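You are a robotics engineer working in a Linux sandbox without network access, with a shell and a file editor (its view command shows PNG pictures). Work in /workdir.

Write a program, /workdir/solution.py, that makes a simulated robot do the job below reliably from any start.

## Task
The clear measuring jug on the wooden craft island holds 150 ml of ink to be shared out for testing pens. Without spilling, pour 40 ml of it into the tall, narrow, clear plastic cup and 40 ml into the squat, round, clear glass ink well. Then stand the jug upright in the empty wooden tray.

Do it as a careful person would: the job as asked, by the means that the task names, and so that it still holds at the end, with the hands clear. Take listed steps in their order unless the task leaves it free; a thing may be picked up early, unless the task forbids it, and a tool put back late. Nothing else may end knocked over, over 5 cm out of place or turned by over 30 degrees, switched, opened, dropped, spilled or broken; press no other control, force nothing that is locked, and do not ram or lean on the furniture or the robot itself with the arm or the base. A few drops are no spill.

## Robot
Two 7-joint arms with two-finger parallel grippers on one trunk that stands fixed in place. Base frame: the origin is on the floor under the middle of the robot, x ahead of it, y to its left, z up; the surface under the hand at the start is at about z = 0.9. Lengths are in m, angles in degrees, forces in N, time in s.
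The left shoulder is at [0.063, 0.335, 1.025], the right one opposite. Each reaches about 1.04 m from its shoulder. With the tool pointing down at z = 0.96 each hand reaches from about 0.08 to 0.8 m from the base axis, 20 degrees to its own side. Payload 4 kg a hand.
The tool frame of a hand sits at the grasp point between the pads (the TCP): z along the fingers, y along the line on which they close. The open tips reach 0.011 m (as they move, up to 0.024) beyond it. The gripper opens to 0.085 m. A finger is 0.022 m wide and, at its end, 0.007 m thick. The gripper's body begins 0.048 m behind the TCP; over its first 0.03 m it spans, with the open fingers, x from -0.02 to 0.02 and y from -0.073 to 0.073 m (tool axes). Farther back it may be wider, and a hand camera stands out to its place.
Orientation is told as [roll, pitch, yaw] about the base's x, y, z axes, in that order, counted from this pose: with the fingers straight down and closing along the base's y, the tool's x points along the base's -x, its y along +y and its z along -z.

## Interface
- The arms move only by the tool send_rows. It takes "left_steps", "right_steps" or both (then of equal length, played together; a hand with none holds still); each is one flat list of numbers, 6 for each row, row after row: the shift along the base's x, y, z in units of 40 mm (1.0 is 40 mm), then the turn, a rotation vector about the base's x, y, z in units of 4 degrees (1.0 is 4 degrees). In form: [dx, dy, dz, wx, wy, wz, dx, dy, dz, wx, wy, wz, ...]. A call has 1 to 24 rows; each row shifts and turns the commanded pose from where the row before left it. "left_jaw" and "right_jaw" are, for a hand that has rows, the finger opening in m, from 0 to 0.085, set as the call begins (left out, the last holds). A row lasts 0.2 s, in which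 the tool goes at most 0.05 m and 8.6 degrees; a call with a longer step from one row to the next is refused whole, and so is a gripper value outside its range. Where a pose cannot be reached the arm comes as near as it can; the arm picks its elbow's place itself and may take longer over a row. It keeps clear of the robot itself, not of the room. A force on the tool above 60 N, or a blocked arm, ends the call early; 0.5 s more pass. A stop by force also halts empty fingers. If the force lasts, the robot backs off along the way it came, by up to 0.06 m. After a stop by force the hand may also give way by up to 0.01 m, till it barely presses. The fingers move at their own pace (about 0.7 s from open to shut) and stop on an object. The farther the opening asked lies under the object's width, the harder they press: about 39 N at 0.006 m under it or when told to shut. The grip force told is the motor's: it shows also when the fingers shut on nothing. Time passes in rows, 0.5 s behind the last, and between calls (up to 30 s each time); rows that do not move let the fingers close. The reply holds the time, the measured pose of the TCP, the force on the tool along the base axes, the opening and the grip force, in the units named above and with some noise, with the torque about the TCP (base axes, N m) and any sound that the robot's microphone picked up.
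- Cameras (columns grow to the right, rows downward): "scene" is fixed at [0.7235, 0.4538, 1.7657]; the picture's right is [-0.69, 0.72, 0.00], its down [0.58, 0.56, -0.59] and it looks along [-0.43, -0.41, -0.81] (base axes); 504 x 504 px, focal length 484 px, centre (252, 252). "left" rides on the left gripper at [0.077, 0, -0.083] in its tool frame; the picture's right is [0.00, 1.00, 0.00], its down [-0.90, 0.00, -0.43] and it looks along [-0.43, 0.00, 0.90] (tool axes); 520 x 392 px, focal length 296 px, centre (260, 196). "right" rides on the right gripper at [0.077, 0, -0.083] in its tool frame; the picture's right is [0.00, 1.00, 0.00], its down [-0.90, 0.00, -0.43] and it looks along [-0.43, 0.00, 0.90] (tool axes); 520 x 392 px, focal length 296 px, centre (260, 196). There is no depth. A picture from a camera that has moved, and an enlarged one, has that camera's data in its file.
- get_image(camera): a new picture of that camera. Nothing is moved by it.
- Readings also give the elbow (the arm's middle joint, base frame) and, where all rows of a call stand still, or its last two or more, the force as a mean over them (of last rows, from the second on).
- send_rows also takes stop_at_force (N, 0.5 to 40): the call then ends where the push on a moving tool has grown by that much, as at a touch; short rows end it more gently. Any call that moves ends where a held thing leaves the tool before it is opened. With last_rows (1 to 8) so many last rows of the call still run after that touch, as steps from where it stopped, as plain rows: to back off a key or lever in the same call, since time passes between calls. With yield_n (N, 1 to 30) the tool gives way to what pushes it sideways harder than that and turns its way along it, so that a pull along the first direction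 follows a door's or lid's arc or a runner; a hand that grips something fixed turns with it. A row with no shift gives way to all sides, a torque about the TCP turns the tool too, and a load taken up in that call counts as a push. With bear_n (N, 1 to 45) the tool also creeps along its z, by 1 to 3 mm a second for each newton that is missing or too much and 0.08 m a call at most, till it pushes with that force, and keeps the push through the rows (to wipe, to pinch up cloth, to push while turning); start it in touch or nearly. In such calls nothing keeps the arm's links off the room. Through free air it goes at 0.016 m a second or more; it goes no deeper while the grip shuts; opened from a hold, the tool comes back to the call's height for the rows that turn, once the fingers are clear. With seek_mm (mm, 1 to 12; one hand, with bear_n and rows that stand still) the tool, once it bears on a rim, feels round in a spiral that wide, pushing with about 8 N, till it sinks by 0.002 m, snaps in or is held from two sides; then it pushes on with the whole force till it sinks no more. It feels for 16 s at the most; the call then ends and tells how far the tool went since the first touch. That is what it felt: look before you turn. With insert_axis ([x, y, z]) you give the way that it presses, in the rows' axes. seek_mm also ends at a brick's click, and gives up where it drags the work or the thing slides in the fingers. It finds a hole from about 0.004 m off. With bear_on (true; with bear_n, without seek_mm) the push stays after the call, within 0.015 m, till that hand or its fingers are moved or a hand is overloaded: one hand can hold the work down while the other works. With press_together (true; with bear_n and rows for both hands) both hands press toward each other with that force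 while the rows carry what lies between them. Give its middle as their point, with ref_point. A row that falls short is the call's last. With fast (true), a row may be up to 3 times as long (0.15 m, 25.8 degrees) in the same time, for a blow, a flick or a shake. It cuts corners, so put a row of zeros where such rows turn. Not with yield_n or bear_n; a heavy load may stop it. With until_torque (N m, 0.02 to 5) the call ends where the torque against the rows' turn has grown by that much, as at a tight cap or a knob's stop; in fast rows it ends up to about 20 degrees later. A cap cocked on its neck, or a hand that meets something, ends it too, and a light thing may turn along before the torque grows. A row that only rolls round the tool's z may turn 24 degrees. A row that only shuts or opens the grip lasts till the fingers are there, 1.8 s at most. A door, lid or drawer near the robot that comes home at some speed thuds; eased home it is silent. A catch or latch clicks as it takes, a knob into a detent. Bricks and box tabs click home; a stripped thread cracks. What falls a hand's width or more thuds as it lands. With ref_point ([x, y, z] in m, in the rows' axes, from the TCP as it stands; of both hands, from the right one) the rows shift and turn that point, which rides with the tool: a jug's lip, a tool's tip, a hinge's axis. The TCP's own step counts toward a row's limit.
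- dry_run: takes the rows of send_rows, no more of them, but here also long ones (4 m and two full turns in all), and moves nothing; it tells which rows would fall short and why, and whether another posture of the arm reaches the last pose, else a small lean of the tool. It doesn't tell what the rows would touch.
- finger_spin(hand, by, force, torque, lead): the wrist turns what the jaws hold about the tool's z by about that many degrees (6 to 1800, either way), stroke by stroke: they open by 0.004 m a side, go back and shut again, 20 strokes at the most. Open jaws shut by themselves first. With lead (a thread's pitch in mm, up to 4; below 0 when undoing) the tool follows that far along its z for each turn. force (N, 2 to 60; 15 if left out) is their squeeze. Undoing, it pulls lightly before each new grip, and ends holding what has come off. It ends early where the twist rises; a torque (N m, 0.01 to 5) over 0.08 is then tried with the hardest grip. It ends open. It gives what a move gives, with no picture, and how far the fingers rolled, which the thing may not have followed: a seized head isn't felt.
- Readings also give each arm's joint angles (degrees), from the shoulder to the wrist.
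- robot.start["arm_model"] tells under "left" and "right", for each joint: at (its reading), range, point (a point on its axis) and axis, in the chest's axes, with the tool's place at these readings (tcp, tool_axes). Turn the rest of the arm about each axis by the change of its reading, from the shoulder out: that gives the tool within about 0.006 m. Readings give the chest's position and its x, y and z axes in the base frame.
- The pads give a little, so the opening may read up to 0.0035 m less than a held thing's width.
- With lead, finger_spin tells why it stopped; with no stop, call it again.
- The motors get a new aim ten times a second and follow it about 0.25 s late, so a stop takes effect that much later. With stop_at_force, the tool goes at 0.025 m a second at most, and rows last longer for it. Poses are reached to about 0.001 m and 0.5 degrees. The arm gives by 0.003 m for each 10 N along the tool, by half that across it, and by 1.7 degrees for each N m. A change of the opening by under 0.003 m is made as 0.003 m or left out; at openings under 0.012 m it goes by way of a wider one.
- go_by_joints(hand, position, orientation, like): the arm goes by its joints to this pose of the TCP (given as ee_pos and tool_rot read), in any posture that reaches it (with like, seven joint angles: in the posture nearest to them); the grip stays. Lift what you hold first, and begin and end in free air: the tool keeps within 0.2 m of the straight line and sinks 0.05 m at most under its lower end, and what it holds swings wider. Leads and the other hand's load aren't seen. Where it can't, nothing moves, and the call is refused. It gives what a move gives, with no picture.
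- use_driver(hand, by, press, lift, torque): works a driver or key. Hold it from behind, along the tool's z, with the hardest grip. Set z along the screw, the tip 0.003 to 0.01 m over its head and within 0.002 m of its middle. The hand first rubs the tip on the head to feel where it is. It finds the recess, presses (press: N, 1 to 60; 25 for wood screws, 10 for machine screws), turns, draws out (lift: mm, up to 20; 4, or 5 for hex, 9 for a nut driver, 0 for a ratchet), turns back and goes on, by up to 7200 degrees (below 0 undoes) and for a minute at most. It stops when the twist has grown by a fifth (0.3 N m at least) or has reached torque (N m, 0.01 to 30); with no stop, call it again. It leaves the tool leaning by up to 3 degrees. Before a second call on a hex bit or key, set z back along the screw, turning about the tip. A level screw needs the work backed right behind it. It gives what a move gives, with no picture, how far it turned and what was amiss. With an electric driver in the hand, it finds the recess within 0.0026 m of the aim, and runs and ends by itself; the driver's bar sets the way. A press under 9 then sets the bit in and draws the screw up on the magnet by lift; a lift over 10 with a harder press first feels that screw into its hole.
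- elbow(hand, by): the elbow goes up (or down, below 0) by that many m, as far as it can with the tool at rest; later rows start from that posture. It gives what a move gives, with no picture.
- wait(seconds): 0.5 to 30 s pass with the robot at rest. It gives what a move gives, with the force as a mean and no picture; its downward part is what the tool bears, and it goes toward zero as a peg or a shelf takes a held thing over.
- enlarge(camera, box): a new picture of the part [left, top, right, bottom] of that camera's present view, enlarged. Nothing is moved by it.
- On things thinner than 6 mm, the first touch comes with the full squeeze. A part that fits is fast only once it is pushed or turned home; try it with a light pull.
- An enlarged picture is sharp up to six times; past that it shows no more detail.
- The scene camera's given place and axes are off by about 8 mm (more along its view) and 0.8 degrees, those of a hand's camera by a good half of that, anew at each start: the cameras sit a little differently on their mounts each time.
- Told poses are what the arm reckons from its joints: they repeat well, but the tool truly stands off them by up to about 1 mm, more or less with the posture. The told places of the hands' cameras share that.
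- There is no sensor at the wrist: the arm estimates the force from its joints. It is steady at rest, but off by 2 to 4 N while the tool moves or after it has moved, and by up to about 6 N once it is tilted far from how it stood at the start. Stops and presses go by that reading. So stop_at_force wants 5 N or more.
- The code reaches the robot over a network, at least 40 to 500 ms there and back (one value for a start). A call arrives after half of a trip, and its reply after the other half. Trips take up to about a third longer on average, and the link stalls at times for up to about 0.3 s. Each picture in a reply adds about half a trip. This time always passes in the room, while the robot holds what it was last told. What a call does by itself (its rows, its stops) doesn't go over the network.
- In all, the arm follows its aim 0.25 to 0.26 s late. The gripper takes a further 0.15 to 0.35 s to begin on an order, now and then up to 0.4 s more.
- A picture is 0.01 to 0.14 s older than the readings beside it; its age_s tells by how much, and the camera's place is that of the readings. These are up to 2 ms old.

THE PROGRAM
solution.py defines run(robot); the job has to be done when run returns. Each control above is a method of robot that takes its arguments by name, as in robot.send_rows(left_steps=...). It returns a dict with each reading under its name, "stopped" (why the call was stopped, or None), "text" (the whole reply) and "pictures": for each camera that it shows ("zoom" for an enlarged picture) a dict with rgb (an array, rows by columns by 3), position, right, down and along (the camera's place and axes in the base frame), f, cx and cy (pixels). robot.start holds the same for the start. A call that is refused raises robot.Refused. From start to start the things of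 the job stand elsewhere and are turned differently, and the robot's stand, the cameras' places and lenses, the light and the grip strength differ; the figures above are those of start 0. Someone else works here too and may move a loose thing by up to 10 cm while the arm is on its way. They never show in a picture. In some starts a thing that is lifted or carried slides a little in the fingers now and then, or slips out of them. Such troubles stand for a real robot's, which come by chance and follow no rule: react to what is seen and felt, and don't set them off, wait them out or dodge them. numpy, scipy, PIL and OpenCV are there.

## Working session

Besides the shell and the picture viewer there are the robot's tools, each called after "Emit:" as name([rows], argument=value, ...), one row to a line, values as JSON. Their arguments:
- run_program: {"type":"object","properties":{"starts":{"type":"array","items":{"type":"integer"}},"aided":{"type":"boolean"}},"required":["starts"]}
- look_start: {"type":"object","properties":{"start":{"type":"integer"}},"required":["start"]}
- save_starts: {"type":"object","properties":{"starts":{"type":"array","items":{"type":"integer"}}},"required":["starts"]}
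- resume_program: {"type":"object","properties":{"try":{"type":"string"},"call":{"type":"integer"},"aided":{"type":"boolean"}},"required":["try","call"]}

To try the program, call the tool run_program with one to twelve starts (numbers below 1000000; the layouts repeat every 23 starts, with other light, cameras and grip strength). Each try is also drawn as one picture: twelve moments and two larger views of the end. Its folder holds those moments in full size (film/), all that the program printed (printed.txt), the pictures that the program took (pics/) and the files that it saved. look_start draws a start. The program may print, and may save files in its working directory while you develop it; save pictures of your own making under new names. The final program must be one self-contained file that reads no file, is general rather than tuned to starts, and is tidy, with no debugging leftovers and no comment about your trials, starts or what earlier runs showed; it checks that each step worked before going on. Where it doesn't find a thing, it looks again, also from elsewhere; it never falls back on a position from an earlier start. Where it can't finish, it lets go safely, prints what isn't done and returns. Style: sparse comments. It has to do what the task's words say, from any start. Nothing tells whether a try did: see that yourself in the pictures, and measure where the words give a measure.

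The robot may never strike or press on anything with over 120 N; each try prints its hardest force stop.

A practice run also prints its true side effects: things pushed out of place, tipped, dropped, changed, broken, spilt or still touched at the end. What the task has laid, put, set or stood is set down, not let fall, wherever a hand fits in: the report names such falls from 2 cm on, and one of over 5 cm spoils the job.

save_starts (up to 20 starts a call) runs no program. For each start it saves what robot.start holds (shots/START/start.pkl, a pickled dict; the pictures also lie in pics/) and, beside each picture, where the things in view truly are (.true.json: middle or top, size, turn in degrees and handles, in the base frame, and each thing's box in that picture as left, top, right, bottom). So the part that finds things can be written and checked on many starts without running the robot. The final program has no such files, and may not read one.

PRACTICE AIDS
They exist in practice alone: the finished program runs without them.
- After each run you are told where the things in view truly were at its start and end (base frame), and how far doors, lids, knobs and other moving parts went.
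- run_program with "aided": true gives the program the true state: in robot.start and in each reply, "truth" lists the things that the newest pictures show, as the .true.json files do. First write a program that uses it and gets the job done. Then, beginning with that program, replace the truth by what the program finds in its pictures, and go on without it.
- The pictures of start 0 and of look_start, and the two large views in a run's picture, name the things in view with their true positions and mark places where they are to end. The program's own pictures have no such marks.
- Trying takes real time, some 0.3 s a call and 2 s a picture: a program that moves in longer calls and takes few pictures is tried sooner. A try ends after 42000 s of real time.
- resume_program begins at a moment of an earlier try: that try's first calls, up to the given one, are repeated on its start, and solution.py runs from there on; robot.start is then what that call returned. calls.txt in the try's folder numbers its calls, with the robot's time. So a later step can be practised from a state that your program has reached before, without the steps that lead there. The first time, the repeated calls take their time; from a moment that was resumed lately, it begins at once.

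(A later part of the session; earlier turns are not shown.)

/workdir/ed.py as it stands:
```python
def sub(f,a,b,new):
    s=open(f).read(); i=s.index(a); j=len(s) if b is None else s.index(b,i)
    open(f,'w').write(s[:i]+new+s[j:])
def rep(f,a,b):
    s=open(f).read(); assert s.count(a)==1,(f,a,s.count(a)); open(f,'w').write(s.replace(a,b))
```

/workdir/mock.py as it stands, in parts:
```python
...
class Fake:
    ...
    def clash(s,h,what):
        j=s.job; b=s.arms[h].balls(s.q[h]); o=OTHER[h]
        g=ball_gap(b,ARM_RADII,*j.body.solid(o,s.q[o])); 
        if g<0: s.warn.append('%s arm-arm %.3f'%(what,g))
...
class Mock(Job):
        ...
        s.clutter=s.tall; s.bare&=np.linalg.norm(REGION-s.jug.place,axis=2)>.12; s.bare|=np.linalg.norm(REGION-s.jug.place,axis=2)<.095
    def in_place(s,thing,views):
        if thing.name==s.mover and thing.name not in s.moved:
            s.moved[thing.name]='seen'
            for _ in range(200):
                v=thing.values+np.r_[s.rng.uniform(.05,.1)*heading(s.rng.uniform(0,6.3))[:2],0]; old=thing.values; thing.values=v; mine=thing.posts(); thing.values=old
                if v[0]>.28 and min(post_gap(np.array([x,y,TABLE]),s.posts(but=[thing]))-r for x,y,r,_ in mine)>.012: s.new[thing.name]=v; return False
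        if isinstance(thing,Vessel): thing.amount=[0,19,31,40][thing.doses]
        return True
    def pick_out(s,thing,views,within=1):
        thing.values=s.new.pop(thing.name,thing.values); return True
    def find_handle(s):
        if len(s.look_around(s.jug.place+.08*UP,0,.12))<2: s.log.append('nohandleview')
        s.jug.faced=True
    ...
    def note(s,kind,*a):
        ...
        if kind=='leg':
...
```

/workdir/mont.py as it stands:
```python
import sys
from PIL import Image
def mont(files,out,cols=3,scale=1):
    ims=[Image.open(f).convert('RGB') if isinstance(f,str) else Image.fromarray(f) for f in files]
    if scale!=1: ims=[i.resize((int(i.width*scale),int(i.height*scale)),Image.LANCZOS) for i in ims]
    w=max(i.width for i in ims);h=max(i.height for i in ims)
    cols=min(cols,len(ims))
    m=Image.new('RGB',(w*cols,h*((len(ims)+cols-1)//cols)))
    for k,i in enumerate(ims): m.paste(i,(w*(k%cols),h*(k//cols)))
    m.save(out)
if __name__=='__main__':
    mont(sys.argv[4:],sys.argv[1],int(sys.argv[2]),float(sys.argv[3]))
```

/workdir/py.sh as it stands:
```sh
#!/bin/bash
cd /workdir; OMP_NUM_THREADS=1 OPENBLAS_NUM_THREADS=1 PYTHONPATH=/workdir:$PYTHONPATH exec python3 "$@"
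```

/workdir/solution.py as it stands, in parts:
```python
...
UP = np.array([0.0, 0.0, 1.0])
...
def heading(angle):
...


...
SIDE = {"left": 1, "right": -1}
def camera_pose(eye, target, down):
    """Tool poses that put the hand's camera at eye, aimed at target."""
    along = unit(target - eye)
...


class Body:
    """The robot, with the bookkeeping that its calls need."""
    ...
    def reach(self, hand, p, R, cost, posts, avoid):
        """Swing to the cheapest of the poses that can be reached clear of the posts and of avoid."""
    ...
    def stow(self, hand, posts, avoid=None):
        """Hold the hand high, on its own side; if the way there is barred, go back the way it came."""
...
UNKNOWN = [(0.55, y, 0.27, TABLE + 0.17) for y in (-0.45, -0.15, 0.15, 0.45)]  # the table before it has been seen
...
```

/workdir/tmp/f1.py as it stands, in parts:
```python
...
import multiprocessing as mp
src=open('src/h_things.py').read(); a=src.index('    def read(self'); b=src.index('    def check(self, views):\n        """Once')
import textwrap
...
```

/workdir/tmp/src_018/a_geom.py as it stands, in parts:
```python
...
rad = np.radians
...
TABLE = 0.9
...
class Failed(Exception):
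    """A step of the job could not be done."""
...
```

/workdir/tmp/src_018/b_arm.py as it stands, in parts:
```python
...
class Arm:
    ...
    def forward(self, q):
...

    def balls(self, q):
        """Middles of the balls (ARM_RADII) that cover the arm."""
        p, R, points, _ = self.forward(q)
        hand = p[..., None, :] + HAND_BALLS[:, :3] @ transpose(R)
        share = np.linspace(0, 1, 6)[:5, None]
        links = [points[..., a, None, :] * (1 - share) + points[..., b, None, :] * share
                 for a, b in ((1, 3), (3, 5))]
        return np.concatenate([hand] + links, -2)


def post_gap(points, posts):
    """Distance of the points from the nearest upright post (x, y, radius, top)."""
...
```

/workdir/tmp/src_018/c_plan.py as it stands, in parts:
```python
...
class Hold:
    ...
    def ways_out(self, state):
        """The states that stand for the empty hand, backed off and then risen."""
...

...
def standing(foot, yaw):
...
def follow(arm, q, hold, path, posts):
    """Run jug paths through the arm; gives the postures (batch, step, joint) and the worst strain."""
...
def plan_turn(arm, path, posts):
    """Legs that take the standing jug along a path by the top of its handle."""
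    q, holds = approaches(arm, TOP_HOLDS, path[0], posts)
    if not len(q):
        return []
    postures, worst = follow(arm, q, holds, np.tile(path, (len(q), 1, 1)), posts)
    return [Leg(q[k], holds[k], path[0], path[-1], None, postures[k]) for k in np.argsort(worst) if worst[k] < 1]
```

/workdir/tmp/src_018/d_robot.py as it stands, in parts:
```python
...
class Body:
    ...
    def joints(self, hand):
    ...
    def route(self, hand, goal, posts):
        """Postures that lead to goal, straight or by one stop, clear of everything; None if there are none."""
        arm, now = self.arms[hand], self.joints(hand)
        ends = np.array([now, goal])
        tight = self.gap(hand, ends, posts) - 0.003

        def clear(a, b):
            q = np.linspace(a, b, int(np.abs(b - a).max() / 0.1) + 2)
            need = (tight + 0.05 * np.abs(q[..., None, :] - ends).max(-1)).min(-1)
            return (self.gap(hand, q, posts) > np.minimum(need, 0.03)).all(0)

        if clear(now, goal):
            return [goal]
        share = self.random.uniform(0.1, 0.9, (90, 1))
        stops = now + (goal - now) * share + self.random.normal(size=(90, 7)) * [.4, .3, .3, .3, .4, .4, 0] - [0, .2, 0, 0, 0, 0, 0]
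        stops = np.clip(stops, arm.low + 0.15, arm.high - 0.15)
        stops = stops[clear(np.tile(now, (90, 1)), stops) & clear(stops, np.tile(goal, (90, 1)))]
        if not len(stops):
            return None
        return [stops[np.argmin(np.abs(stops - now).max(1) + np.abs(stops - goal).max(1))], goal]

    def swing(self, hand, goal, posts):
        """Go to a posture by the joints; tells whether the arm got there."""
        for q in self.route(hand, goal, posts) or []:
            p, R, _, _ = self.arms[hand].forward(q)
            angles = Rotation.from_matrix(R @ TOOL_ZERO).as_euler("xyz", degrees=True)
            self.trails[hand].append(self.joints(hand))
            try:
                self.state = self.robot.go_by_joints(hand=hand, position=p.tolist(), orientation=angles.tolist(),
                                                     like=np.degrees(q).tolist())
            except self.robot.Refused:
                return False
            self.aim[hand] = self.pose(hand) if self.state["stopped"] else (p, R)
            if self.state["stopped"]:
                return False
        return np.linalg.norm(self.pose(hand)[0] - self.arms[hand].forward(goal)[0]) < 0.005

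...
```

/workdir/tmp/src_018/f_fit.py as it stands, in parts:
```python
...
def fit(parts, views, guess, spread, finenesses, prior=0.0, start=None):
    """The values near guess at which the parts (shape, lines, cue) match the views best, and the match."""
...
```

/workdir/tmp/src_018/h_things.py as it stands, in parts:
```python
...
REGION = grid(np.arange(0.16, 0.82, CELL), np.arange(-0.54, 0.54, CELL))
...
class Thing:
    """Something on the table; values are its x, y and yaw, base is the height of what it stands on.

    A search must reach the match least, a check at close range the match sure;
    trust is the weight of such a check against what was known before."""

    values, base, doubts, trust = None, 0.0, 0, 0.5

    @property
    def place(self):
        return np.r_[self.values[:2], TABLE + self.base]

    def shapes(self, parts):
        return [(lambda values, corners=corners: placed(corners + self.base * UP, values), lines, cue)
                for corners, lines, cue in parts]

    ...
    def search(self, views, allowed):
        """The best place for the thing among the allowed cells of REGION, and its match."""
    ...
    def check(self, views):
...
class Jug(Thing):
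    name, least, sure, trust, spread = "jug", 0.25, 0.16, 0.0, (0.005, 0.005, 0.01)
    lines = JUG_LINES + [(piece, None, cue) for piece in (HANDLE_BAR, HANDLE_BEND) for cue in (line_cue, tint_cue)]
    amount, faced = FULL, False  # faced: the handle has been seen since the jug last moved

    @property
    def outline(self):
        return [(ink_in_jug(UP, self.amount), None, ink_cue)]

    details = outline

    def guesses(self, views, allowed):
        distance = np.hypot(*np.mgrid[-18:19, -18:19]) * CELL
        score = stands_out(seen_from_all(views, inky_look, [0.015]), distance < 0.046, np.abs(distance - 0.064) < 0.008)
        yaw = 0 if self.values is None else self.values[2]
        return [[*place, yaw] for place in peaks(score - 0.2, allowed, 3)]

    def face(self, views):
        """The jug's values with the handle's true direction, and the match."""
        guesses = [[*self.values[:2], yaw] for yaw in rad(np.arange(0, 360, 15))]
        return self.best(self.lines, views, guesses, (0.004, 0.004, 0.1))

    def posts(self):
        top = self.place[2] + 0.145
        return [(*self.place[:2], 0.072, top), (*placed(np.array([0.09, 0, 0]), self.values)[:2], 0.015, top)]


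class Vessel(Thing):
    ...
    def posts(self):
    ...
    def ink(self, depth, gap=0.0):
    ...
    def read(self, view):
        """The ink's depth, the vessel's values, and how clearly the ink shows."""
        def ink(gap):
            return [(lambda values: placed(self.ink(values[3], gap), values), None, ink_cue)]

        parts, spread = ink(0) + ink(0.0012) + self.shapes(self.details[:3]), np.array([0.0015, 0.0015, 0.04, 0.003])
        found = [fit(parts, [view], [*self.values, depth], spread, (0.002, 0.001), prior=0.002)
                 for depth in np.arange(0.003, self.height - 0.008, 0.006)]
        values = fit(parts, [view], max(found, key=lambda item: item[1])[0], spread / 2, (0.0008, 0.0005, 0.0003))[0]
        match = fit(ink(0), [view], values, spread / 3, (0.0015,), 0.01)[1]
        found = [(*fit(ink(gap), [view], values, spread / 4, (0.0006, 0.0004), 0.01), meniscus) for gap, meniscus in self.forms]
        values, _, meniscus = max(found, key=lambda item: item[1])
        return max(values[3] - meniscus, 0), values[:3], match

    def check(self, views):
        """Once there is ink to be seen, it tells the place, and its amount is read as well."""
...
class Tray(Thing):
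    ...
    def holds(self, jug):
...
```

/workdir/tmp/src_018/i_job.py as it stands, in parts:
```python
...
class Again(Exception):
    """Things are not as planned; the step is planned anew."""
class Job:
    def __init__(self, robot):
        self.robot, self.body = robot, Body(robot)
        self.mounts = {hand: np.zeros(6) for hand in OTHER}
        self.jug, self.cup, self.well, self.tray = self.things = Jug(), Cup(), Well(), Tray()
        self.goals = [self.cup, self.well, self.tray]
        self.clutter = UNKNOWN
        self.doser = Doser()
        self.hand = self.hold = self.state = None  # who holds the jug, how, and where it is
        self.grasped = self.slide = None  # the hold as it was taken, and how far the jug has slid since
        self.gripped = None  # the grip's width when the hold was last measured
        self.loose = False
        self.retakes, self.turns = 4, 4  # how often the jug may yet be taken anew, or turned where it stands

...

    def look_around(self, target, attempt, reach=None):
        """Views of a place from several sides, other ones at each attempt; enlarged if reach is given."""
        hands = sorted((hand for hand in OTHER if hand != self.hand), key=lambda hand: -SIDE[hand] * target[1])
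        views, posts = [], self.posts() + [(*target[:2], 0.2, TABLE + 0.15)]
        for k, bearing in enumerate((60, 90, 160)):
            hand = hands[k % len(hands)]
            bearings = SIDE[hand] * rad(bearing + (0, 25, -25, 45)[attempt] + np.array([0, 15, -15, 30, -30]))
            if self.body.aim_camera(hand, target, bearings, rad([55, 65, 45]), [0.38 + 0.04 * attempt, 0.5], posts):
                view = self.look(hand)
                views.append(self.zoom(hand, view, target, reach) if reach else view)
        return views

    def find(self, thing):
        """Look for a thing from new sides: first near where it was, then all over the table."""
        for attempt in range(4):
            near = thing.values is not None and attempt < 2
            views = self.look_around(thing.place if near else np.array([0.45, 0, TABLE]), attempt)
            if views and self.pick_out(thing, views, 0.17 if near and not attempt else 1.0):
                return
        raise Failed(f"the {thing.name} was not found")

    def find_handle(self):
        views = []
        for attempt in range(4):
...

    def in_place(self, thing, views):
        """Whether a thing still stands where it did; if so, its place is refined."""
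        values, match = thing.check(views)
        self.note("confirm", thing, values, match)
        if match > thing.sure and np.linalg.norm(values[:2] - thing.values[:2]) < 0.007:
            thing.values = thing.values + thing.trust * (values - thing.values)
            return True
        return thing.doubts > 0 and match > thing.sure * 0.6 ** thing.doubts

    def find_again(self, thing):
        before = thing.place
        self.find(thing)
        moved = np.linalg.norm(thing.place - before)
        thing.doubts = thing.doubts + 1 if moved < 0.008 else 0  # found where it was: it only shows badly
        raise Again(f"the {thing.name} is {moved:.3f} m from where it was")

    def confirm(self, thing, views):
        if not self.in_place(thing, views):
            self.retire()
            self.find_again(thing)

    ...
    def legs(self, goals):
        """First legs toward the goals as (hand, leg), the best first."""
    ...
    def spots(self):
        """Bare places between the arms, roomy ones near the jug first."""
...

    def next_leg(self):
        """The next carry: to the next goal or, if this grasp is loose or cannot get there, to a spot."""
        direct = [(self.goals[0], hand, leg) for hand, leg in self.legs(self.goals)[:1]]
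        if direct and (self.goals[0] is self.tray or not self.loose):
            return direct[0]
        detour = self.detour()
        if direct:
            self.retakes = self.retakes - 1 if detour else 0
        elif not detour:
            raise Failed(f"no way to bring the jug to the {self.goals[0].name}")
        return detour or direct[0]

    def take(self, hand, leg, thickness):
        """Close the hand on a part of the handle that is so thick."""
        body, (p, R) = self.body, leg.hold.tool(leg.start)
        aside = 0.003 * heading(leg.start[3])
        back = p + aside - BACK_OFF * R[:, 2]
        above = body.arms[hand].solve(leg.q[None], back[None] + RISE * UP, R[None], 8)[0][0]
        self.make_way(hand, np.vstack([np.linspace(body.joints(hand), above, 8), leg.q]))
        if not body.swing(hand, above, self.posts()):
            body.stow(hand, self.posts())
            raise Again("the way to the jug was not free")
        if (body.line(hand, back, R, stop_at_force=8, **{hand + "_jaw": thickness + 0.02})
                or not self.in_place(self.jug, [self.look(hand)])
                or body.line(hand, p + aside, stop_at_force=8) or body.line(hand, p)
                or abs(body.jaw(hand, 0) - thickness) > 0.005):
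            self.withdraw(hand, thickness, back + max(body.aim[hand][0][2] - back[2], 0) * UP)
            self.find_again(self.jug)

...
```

View /workdir/tmp/a.png

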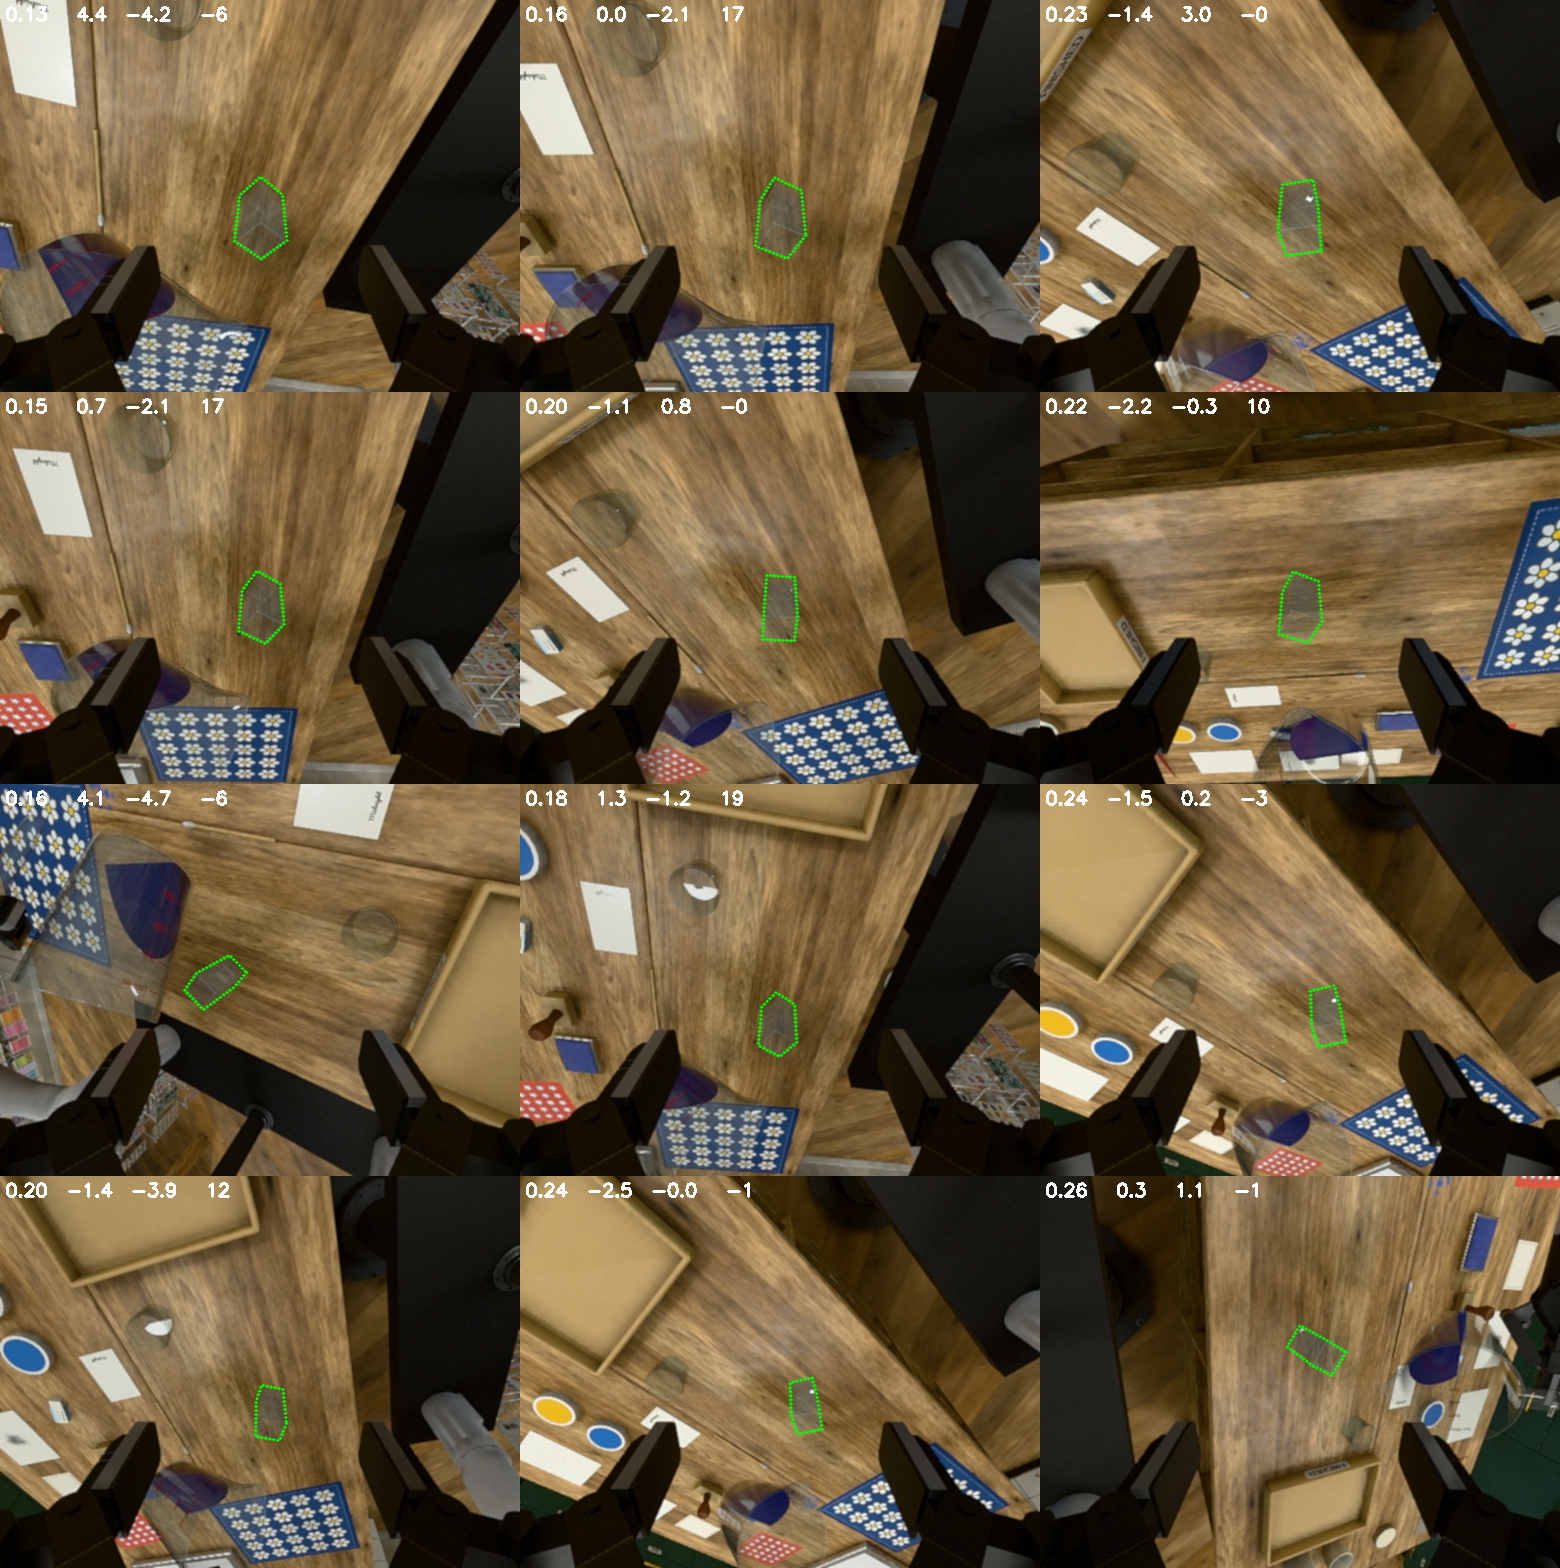

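```bash
cd /workdir; cat ed.py; cat > tmp/e1.py <<'E'
from ed import *
rep('d_robot','''    def swing(self, hand, goal, posts):
        """Go to a posture by the joints; tells whether the arm got there."""
        for q in self.route(hand, goal, posts) or []:
''','''    def swing(self, hand, goal, posts):
        """Go to a posture by the joints; tells whether the arm got there."""
        stops = [self.joints(hand)] + self.route(hand, goal, posts)
        for q in [q for a, b in zip(stops, stops[1:]) for q in self.arms[hand].stages(a, b)]:
''')
rep('d_robot','clear of everything; None if there are none."""','clear of everything; none if that fails."""')
rep('d_robot','''        if not len(stops):
            return None
''','''        if not len(stops):
            return []
''')
rep('b_arm','''    def balls(self, q):
''','''    def stages(self, a, b):
        """Stops from posture a to b, so close that the tool hardly strays; else the arm would pick a way of its own."""
        for count in range(1, 9):
            stops = np.linspace(a, b, count + 1)
            p = self.forward(np.linspace(stops[:-1], stops[1:], 9))[0]
            stray = np.linalg.norm(p - np.linspace(p[0], p[-1], 9), axis=2).max()
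            if stray < 0.15 and (p[..., 2] > np.minimum(p[0, :, 2], p[-1, :, 2]) - 0.03).all():
                break
        return stops[1:]

    def balls(self, q):
''')
rep('h_things','''        values, _, meniscus = max(found, key=lambda item: item[1])
''','''        values, _, meniscus = max(found, key=lambda item: item[1])
''')
rep('h_things','''        found = [(*fit(ink(gap), [view], values, spread / 4, (0.0006, 0.0004), 0.01), meniscus) for gap, meniscus in self.forms]
        values, _, meniscus = max(found, key=lambda item: item[1])
''','''        found = [(*fit(ink(gap), [view], values, spread / 4, (0.0006, 0.0004), 0.01), gap, meniscus) for gap, meniscus in self.forms]
        values, _, _, meniscus = max(found, key=lambda item: item[1] - 55 * item[2])  # a blurred edge passes for a gap
''')
rep('h_things','''    A search must reach the match least, a check at close range the match sure;
    trust is the weight of such a check against what was known before."""

    values, base, doubts, trust = None, 0.0, 0, 0.5
''','''    A search must reach the match least, a check at close range the match sure."""

    values, found, base, doubts = None, None, 0.0, 0
''')
rep('h_things','name, least, sure, trust, spread = "jug", 0.25, 0.16, 0.0, (0.005, 0.005, 0.01)','name, least, sure, spread = "jug", 0.25, 0.16, (0.005, 0.005, 0.01)')
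sub('i_job','    def pick_out(','    def look_around(','''    def pick_out(self, thing, views, within=1.0, strict=1.0):
        """Search the views for a thing, no farther than within from where it was; there, a weak match will do."""
        others = self.standing(but=[thing]) if isinstance(thing, Vessel) else []
        allowed = post_gap(REGION, [post for other in others for post in other.posts()]) > 0.005
        if thing.values is not None:
            allowed &= np.linalg.norm(REGION - thing.place, axis=2) < within
        values, match = thing.search(views, allowed)
        self.note("search", thing, values, match)
        if match < 0.55 * thing.least or (match < strict * thing.least and not thing.is_at(values)):
            return False
        thing.values = thing.found = values
        return True

''')
sub('i_job','    def find(self','    def find_handle(','''    def find(self, thing):
        """Look for a thing from new sides: first near where it was, then all over the table."""
        views = []
        for attempt in range(4):
            near = thing.values is not None and attempt < 2
            views += self.look_around(thing.place if near else np.array([0.45, 0, TABLE]), attempt)
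            if views and self.pick_out(thing, views, 0.17 if near else 1.0, 1 - 0.15 * attempt):
                return
        raise Failed(f"the {thing.name} was not found")

''')
sub('i_job','    def in_place(','    def confirm(self','''    def in_place(self, thing, views):
        """Whether a thing still stands where it did; if so, a vessel's place is refined."""
        values, match = thing.check(views)
        self.note("confirm", thing, values, match)
        if match > thing.sure and thing.is_at(values):
            if isinstance(thing, Vessel):
                thing.values = (thing.found + values) / 2
            return True
        return thing.doubts > 0 and match > thing.sure * 0.6 ** thing.doubts

    def find_again(self, thing):
        before = thing.values
        self.find(thing)
        thing.doubts = thing.doubts + 1 if thing.is_at(before) else 0  # found where it was: it only shows badly
        raise Again(f"the {thing.name} is {np.linalg.norm(thing.values[:2] - before[:2]):.3f} m from where it was")

''')
rep('h_things','''    def shapes(self, parts):
''','''    def is_at(self, values):
        return self.values is not None and np.linalg.norm(values[:2] - self.values[:2]) < 0.0075

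    def shapes(self, parts):
''')
rep('c_plan','''    postures, worst = follow(arm, q, holds, np.tile(path, (len(q), 1, 1)), posts)
''','''    paths = np.tile(path, (len(q), 1, 1))
    postures, worst = follow(arm, q, holds, np.concatenate([paths, holds.ways_out(paths[:, -1])], 1), posts)
''')
E
./py.sh tmp/e1.py && cat mock.py
```

```text
def sub(f,a,b,new):
    s=open(f).read(); i=s.index(a); j=len(s) if b is None else s.index(b,i)
    open(f,'w').write(s[:i]+new+s[j:])
def rep(f,a,b):
    s=open(f).read(); assert s.count(a)==1,(f,a,s.count(a)); open(f,'w').write(s.replace(a,b))Traceback (most recent call last):
  File "/workdir/tmp/e1.py", line 2, in <module>
    rep('d_robot','''    def swing(self, hand, goal, posts):
    ~~~^^^^^^^^^^^^^^^^^^^^^^^^^^^^^^^^^^^^^^^^^^^^^^^^^^^^^
            """Go to a posture by the joints; tells whether the arm got there."""
            ^^^^^^^^^^^^^^^^^^^^^^^^^^^^^^^^^^^^^^^^^^^^^^^^^^^^^^^^^^^^^^^^^^^^^
    ...<4 lines>...
            for q in [q for a, b in zip(stops, stops[1:]) for q in self.arms[hand].stages(a, b)]:
            ^^^^^^^^^^^^^^^^^^^^^^^^^^^^^^^^^^^^^^^^^^^^^^^^^^^^^^^^^^^^^^^^^^^^^^^^^^^^^^^^^^^^^
    ''')
    ^^^^
  File "/workdir/ed.py", line 5, in rep
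    s=open(f).read(); assert s.count(a)==1,(f,a,s.count(a)); open(f,'w').write(s.replace(a,b))
      ~~~~^^^
FileNotFoundError: [Errno 2] No such file or directory: 'd_robot'
```

```bash
cd /workdir; cat > ed.py <<'E'
import os
def _f(f): return f if os.path.exists(f) else '/workdir/src/%s.py'%f
def sub(f,a,b,new):
    f=_f(f); s=open(f).read(); i=s.index(a); j=len(s) if b is None else s.index(b,i)
    open(f,'w').write(s[:i]+new+s[j:])
def rep(f,a,b):
    f=_f(f); s=open(f).read(); assert s.count(a)==1,(f,a,s.count(a)); open(f,'w').write(s.replace(a,b))
E
./py.sh tmp/e1.py && cat mock.py
```

```text
from lab import *
import json,multiprocessing as mp,traceback,io,contextlib
def layout(s):
    T={}
    for c in ['scene','left','right']:
        for t in json.load(open(f'shots/{s}/pics/000_{c}.true.json'))['things']: T.setdefault(t['name'],t)
    return T,pickle.load(open(f'shots/{s}/start.pkl','rb'))
def where(): return '>'.join(f.name for f in traceback.extract_stack() if '/src/' in f.filename and f.name not in('work','step','rows','line'))
def measure_slide(v,g,t,s,a):
    j=CUR[0]
    if j.rng.random()<j.pslide:
        r=j.rng.normal(0,.12); j.log.append('~%.0f'%np.degrees(s[2]+r)); return np.array([s[0]+j.rng.normal(0,.004),0,s[2]+r,.04*np.sign(r)]),.2
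    return s,.2
CUR=[None]
import lab; lab.measure_slide=measure_slide
class Fake:
    class Refused(Exception): pass
    def __init__(s,st):
        s.start=st; s.arms={h:Arm(st,h) for h in OTHER}; s.q={h:rad(st[h+'_joint angles']) for h in OTHER}; s.w={h:.085 for h in OTHER}; s.t=0; s.warn=[]; s.job=None; s.narrow=0
        s.aim={h:s.arms[h].forward(s.q[h])[:2] for h in OTHER}
    def reply(s,text='',stopped=None):
        r=dict(stopped=stopped,text=text,time_s=s.t)
        for h in OTHER:
            p,R,_,_=s.arms[h].forward(s.q[h]); r[h+'_ee_pos']=p; r[h+'_tool_rot']=Rotation.from_matrix(R@TOOL_ZERO).as_euler('xyz',degrees=True); r[h+'_joint angles']=np.degrees(s.q[h]); r[h+'_grip_width']=s.w[h]-s.narrow*(s.w[h]<.05)
        return r
    def clash(s,h,what):
        j=s.job; b=s.arms[h].balls(s.q[h]); o=OTHER[h]
        g=ball_gap(b,ARM_RADII,*j.body.solid(o,s.q[o])); 
        if g<0: s.warn.append('%s arm-arm %.3f'%(what,g))
        g=room_gap(b,j.true_posts(jug=what=='joints' and not j.hand))
        if g<-.003: s.warn.append('%s room %s %.3f'%(what,where(),g))
    def send_rows(s,**k):
        h='left' if 'left_steps' in k else 'right'; p,R=s.aim[h]; text=''; s.t+=1
        if h+'_jaw' in k: s.w[h]=max(k[h+'_jaw'],.022 if R[2,2]<-.9 else .01); s.narrow=0
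        for r in np.reshape(k[h+'_steps'],(-1,6)):
            if np.linalg.norm(r[:3])*.04>.05 or np.linalg.norm(r[3:])*4>8.6: raise s.Refused('row too long')
            p=p+r[:3]*.04; R=Rotation.from_rotvec(r[3:]*rad(4)).as_matrix()@R; s.t+=.2
            q,miss=s.arms[h].solve(s.q[h][None],p[None],R[None],4); s.q[h]=q[0]; s.clash(h,'rows')
            if miss[0]>.004: text='out of reach'
            j=s.job
            if j.hand==h:
                A=R@j.hold.R.T; skin=p+(JUG_SKIN-j.hold.p)@A.T
                if skin[:,2].min()<TABLE+j.floor_at(skin[:12].mean(0))+.0005 and k.get('stop_at_force'): s.aim[h]=p,R; return s.reply('','touch')
                g=post_gap(skin,j.true_posts(jug=False,tray=False)).min()
                if g<.002: s.warn.append('jug gap %.3f'%g)
        s.aim[h]=s.arms[h].forward(s.q[h])[:2] if text else (p,R)
        if text: s.warn.append('reach %s slack%.0f %.3f'%(where(),np.degrees(s.arms[h].slack(s.q[h])),-miss[0]))
        return s.reply(text)
    def go_by_joints(s,hand,position,orientation,like):
        q0=s.q[hand]; s.t+=1+np.abs(rad(like)-q0).max()/.8
        for q in np.linspace(q0,rad(like),8): s.q[hand]=q; s.clash(hand,'joints')
        s.aim[hand]=s.arms[hand].forward(s.q[hand])[:2]; return s.reply()
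    def wait(s,seconds): s.t+=seconds
class Mock(Job):
    def true_posts(s,jug=True,tray=True):
        out=[]
        for t in s.things:
            if (t is s.jug and not jug) or (t is s.tray and not tray) or (t.name in s.moved and s.moved[t.name]=='unseen'): continue
            if t.values is not None: out+=t.posts()
        return out+s.tall
    def floor_at(s,p): return .011 if (np.abs((p-s.tray.place)@spin(UP,s.tray.values[2]))[:2]<[.13,.1]).all() else 0
    def look(s,hand): s.robot.t+=.5; return 1
    def zoom(s,*a): return 1
    def survey(s):
        for bearing, height, distance, aside in SURVEY:
            for hand, side in SIDE.items():
                if not s.body.aim_camera(hand, np.array([0.45, side * aside, TABLE]), side * rad(bearing + np.array([0, 10, -10, 20, -20])), rad([height, height + 6]), [distance, distance - 0.05], UNKNOWN): s.log.append('nosurvey')
        for t in s.things: t.values=s.true[t.name].copy()
        s.find_handle()
        s.clutter=s.tall; s.bare&=np.linalg.norm(REGION-s.jug.place,axis=2)>.12; s.bare|=np.linalg.norm(REGION-s.jug.place,axis=2)<.095
    def in_place(s,thing,views):
        if thing.name==s.mover and thing.name not in s.moved:
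            s.moved[thing.name]='seen'
            for _ in range(200):
                v=thing.values+np.r_[s.rng.uniform(.05,.1)*heading(s.rng.uniform(0,6.3))[:2],0]; old=thing.values; thing.values=v; mine=thing.posts(); thing.values=old
                if v[0]>.28 and min(post_gap(np.array([x,y,TABLE]),s.posts(but=[thing]))-r for x,y,r,_ in mine)>.012: s.new[thing.name]=v; return False
        if isinstance(thing,Vessel): thing.amount=[0,19,31,40][thing.doses]
        return True
    def pick_out(s,thing,views,within=1):
        thing.values=s.new.pop(thing.name,thing.values); return True
    def find_handle(s):
        if len(s.look_around(s.jug.place+.08*UP,0,.12))<2: s.log.append('nohandleview')
        s.jug.faced=True
    def watch(s,leg):
        v=super().watch(leg)
        if v is None: s.log.append('noside')
        elif leg.end[4]: 
            p,R=s.body.pose(OTHER[s.hand]); d=p+R@CAMERA_AT-jug_points(leg.end,np.array([[-.04,0,.1]]))[0]; s.log.append('b%.0f'%abs(np.degrees(wrap(np.arctan2(d[1],d[0])-leg.end[3]))))
        return v
    def note(s,kind,*a):
        if kind=='turn': s.log.append('turn%s%.0f'%(a[0][0].upper(),a[1]))
        if kind=='leg':
            s.log.append('%s%s%d'%(a[0].name.split()[-1],a[1][0].upper()+'%.0f:'%np.degrees(np.arcsin(abs(a[2].hold.R[2,2]))) if not s.hand else '',a[2].reach))
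            if isinstance(a[0],Spot) and s.hand:
                d=(a[0].place-s.swab[0])@spin(UP,s.swab[1]); g=np.hypot(max(abs(d[0])-.074,0),d[1])
                if g<.052: s.log.append('ONSWAB')
LAY=[layout(k) for k in range(23)]
def sample_layout(n,rng):
    T,st=LAY[n%23]; true={t.name:true_values(T,t) for t in(Jug(),Cup(),Well(),Tray())}
    tall=[(*T[k]['centre'][:2],.045,TABLE+.17) for k in('paste dispenser','paste pot') if k in T]
    if n>=46:
        while 1:
            th=Jug(),Cup(),Well(),Tray(); src=LAY[n%23][0]
            for t in th: t.values=true[t.name]+np.r_[rng.normal(0,.04,2),rng.normal(0,.1) if t.name=='tray' else rng.uniform(-3,3)]
            if all(min(post_gap(np.array([x,y,TABLE]),[p for o in th if o is not t for p in o.posts()]+tall)-r for x,y,r,_ in t.posts())>.025 and .28<t.values[0]<.64 for t in th): break
        true={t.name:t.values for t in th}
    return T,st,true,tall
def one(n):
    rng=np.random.default_rng(n); T,st,true,tall=sample_layout(n,rng); r=Fake(st); j=Mock(r); r.job=j; j.true=true; j.tall=tall; j.rng=rng; j.log=[]; j.moved={}; j.new={}; CUR[0]=j
    j.mover=rng.choice(['jug','cup','ink well','tray','','']) if n>=23 else ''; j.pslide=rng.choice([0,.2]) if n>=23 else 0
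    sw=T.get('ink swab',dict(centre=[.65,.13,.9],yaw=90)); j.swab=np.array(sw['centre']),rad(sw['yaw']); bare=(REGION[...,0]>.22)&(REGION[...,0]<.68)
    c=T.get('swatch card',dict(centre=[.7,0,.9],yaw=0)); bare&=~(np.abs((REGION-c['centre'])@spin(UP,rad(c['yaw'])))[...,:2]<[.03,.05]).all(-1); j.bare=bare; t=time.process_time(); end='ok'
    out=io.StringIO()
    try:
        with contextlib.redirect_stdout(out):
            try: j.work()
            except (Failed,r.Refused) as e: end='FAILED %s'%e
            j.leave()
    except Exception: end='CRASH '+traceback.format_exc()[-400:]
    w={}
    for x in r.warn: k=x.rsplit(' ',1)[0] if x!='reach' else x; w[k]=min(w.get(k,9),float(x.split()[-1]) if x!='reach' else 0)
    return n,end,'%s %s mv:%s t%.0f cpu%.0f %s %s'%(end,' '.join(j.log),''.join(j.moved)[:4],r.t,time.process_time()-t,w or '',[l[15:50] for l in out.getvalue().split('\n') if l and 'moved' not in l and 'slid' not in l] or '')
if __name__=='__main__':
    ns=eval(sys.argv[1]); quiet=len(sys.argv)>2; bad=0
    with mp.Pool(2) as p:
        for n,end,txt in p.imap(one,ns):
            bad+=end!='ok'
            if not quiet or end!='ok' or '{' in txt or 'no' in txt or '[' in txt or 'SWAB' in txt: print(n,txt,flush=True)
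    print('failed',bad,'of',len(ns))
```

```bash
cd /workdir; cat > tmp/e2.py <<'E'
from ed import *
rep('mock.py','def pick_out(s,thing,views,within=1):','def pick_out(s,thing,views,within=1,strict=1):')
rep('mock.py',"for q in np.linspace(q0,rad(like),8): s.q[hand]=q; s.clash(hand,'joints')","""for q in np.linspace(q0,rad(like),8):
            s.q[hand]=q; s.clash(hand,'joints'); p=s.arms[hand].forward(q)[0]; s.ext=np.maximum(getattr(s,'ext',-9),[p[0],-p[0],abs(p[1]),p[2]])""")
rep('mock.py',"return n,end,'%s %s mv","j.log.append(str(r.ext.round(2))[1:-1])\n    return n,end,'%s %s mv")
sub('i_job','    def next_leg(','    def take(','''    def next_leg(self):
        """The next carry: to the next goal or, if this grasp is loose or cannot get there, to a spot."""
        direct = [(self.goals[0], hand, leg) for hand, leg in self.legs(self.goals)[:1]]
        if direct and (self.goals[0] is self.tray or not self.loose):
            return direct[0]
        detour = self.detour()
        if direct:
            self.retakes = self.retakes - 1 if detour else 0
        elif not detour and self.turns:
            self.turns -= 1  # any spot will do, since the jug can be turned there
            detour = next(((spot, *way) for spot in self.spots() for way in self.legs([spot])), None)
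        if not direct and not detour:
            raise Failed(f"no way to bring the jug to the {self.goals[0].name}")
        return detour or direct[0]

''')
rep('i_job','self.retakes, self.turns = 4, 4 ','self.retakes, self.turns = 4, 6 ')
E
./py.sh tmp/e2.py; time ./py.sh mock.py "list(range(23))+[70,75,100,107]" | cut -c1-230
```

```text
0 ok cupR0:2 cup3 b70 well2 b125 tray1 noside  0.68 -0.22  0.55  1.62 mv: t182 cpu11  
1 ok cupL24:3 cup3 b125 well2 b125 tray1  0.66 -0.31  0.43  1.27 mv: t163 cpu13  
2 ok turnL90 cupL0:3 cup3 b125 well2 b125 tray1  0.83 -0.3   0.82  1.44 mv: t211 cpu29  
3 ok turnL-65 cupL0:3 cup3 b125 well2 b125 tray1  0.68 -0.31  0.51  1.62 mv: t205 cpu24  
4 ok turnL-25 cupL0:3 cup3 b125 well2 b125 tray1  0.59 -0.27  0.62  1.29 mv: t197 cpu17  
5 ok cupL0:3 cup3 b125 well2 b125 tray1  0.88 -0.31  0.64  1.35 mv: t157 cpu10  
6 ok cupL0:1 cup1 b125 spot1 wellL24:2 well2 b140 tray1  0.66 -0.28  0.8   1.71 mv: t215 cpu26  
7 ok cupR0:3 cup3 b70 well2 b70 tray1 noside  0.72 -0.17  0.62  1.54 mv: t171 cpu11  
8 ok turnL-90 cupL0:3 cup3 b90 well2 b125 tray1  0.91 -0.22  0.75  1.47 mv: t206 cpu28  
9 ok cupL0:3 cup3 b125 well2 b125 tray1  0.76 -0.29  0.6   1.66 mv: t157 cpu9  
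10 ok turnL90 cupL0:3 cup3 b125 well2 b125 tray1  0.7  -0.14  0.72  1.37 mv: t203 cpu21  
11 ok cupR0:3 cup3 b125 well2 noside well1 noside spot1 wellL0:2 well2 b125 tray1  0.85 -0.21  0.51  1.71 mv: t245 cpu20  ['the ink well cannot be watched ther', 'the ink well cannot be watched ther']
12 ok cupR0:3 cup3 b70 well2 b125 tray1  0.81 -0.28  0.55  1.33 mv: t158 cpu12  
13 ok cupL0:3 cup3 b125 well2 b125 tray1  0.86 -0.31  0.46  1.35 mv: t157 cpu12  
14 ok cupL0:3 cup3 b125 well2 b125 tray1  0.78 -0.3   0.59  1.58 mv: t154 cpu10  
15 ok cupL0:3 cup3 b108 well2 b140 tray1  0.66 -0.23  0.43  1.27 mv: t160 cpu9  
16 ok turnL90 cupL0:3 cup3 b125 well2 b125 tray1  0.82 -0.18  0.77  1.51 mv: t211 cpu31  
17 ok cupL0:3 cup3 b125 well2 b125 tray1  0.92 -0.2   0.53  1.57 mv: t163 cpu13  
18 ok cupL0:3 cup3 b108 well2 b125 tray1  0.76 -0.21  0.99  1.61 mv: t161 cpu12  
19 ok turnL25 cupL0:3 cup3 b125 well2 b125 tray1  0.76 -0.25  0.67  1.55 mv: t199 cpu23  
20 ok turnL-120 cupL0:3 cup3 b125 well2 b125 tray1  0.87 -0.23  0.58  1.33 mv: t204 cpu20  
21 ok cupL0:3 cup3 b125 well2 b125 tray1  0.74 -0.29  0.91  1.46 mv: t157 cpu10  
22 ok turnL90 cupL0:3 cup3 b90 well2 b125 tray1  0.88 -0.15  0.53  1.44 mv: t204 cpu22  
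70 FAILED no way to bring the jug to the cup cupR12:3 cup3 b108 ~5 ~15  0.63 -0.28  0.55  1.3  mv: t79 cpu10  
75 FAILED no way to bring the jug to the tray turnL90 cupR0:3 cup3 b70 well2 b125 tray1  0.61 -0.23  0.43  1.66 mv:tray t200 cpu32  ['the tray is 0.068 m from where it w']
100 FAILED no way to bring the jug to the ink well cupR0:2 cup2 b70 well1 noside well1 noside  0.54 -0.21  0.48  1.68 mv: t102 cpu9  ['the ink well cannot be watched ther', 'the ink well cannot be watched ther']
107 ok cupL0:3 cup3 noside cup3 b125 well2 noside spot1 turnL45 wellR0:2 well2 noside well2 noside spot1 ~-13 well1 noside spot1 spotR0:1 spot1 wellL12:2 well2 b125 tray1 ~4  0.75 -0.24  0.73  1.69 mv: t449 cpu63  ['the cup cannot
failed 3 of 27
real	4m36.467s
user	8m24.854s
sys	0m0.825s
```

```bash
cd /workdir; cat > tmp/room.py <<'E'

def run(robot):
    b=Body(robot)
    for hand,side in SIDE.items():
        for yaw,el in ((0,15),(0,60),(70,15),(130,15)):
            d=heading(rad(side*yaw))*np.cos(rad(el))+UP*np.sin(rad(el))
            eyes=np.array([[x,side*y,z] for x in (.3,.45,.6) for y in (.35,.5) for z in (1.3,1.45)])
            for roll in (0,):
                P,R=camera_pose(eyes,eyes+d,np.tile(-UP,(len(eyes),1)))
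                ok=b.reach(hand,P,R,np.zeros(len(eyes)),UNKNOWN,None)
                print(hand,yaw,el,ok,b.state['time_s'],[l for l in b.state['text'].split('\n') if 'lean' in l])
                if ok: robot.get_image(camera=hand)
        b.stow(hand,UNKNOWN)
E
cat src/*.py tmp/room.py > solution.py
```

```text
(no output)
```

Emit:
run_program(starts=[298], aided=true)

```text
start 298: the program ran to its end; ended at 111 s after 67 calls; force stops 0; side effects: none; picture: runs/019_start298/film.png
truly, at the start (base frame, m): measuring jug middle [0.472, 0.193, 0.972], turned -107.0 degrees; pen cup middle [0.292, 0.084, 0.942], turned -178.0 degrees; ink well middle [0.455, 0.017, 0.923], turned 165.0 degrees; finished work tray middle [0.418, -0.231, 0.917], turned -111.0 degrees; paste pump middle [0.449, -0.446, 1.044], slid to -0.0 (shut 0.0, open 0.013); paste dispenser middle [0.43, -0.446, 0.956], turned 90.0 degrees; ink swab middle [0.6, 0.134, 0.904], turned 90.0 degrees; swatch card middle [0.65, -0.01, 0.901], turned 0.0 degrees
truly, at the end (base frame, m): measuring jug middle [0.472, 0.193, 0.972], turned -107.0 degrees; pen cup middle [0.292, 0.084, 0.942], turned -178.0 degrees; ink well middle [0.455, 0.017, 0.923], turned 165.0 degrees; finished work tray middle [0.418, -0.231, 0.917], turned -111.0 degrees; paste pump middle [0.449, -0.446, 1.044], slid to -0.0 (shut 0.0, open 0.013); paste dispenser middle [0.43, -0.446, 0.956], turned 90.0 degrees; paste pot middle [0.53, -0.446, 0.923], turned 0.0 degrees; wrapping cloth middle [0.46, 0.57, 0.9], its own corners [[0.299, 0.391, 0.9], [0.639, 0.409, 0.9], [0.621, 0.749, 0.9], [0.281, 0.731, 0.9]], 100% lying open
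truly, parts that move: paste pump slides from 0 (shut) to 13 (open) mm: -0 at the start, -0 to -0 on the way, -0 at the end
left 0 15 False 16.4 []
left 0 60 True 30.7 []
left 70 15 True 34.4 []
left 130 15 True 40.4 []
right 0 15 True 82.5 []
right 0 60 True 94.0 []
right 70 15 True 97.8 []
right 130 15 False 106.5 []
```

```bash
cd /workdir; ls runs/019_start298/pics/*.png; python3 mont.py tmp/a.png 3 1 $(ls runs/019_start298/pics/*.png | grep -v 000_); cut -c1-120 runs/019_start298/calls.txt | head -70 | awk '{printf "%s %s %s; ", $2,$4,$5}'
```

```text
runs/019_start298/pics/000_left.png
runs/019_start298/pics/000_right.png
runs/019_start298/pics/000_scene.png
runs/019_start298/pics/024_left.png
runs/019_start298/pics/027_left.png
runs/019_start298/pics/032_left.png
runs/019_start298/pics/059_right.png
runs/019_start298/pics/065_right.png
runs/019_start298/pics/068_right.png
4.3 go_by_joints ; 8.4 go_by_joints ; 11.8 go_by_joints ; 16.4 go_by_joints ; 19.4 go_by_joints ; 23.2 go_by_joints ; 26.8 go_by_joints ; 30.7 go_by_joints ; 30.8 get_image ; 34.4 go_by_joints ; 34.5 get_image ; 37.6 go_by_joints ; 40.4 go_by_joints ; 40.5 get_image ; 46.6 go_by_joints ; 52.6 go_by_joints ; 57.0 go_by_joints ; 60.8 go_by_joints ; 64.1 go_by_joints ; 68.9 go_by_joints ; 71.3 go_by_joints ; 73.5 go_by_joints ; 76.6 go_by_joints ; 79.5 go_by_joints ; 82.5 go_by_joints ; 82.6 get_image ; 86.5 go_by_joints ; 90.3 go_by_joints ; 94.0 go_by_joints ; 94.2 get_image ; 97.8 go_by_joints ; 97.9 get_image ; 102.4 go_by_joints ; 106.5 go_by_joints ; 111.4 go_by_joints ; 
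```

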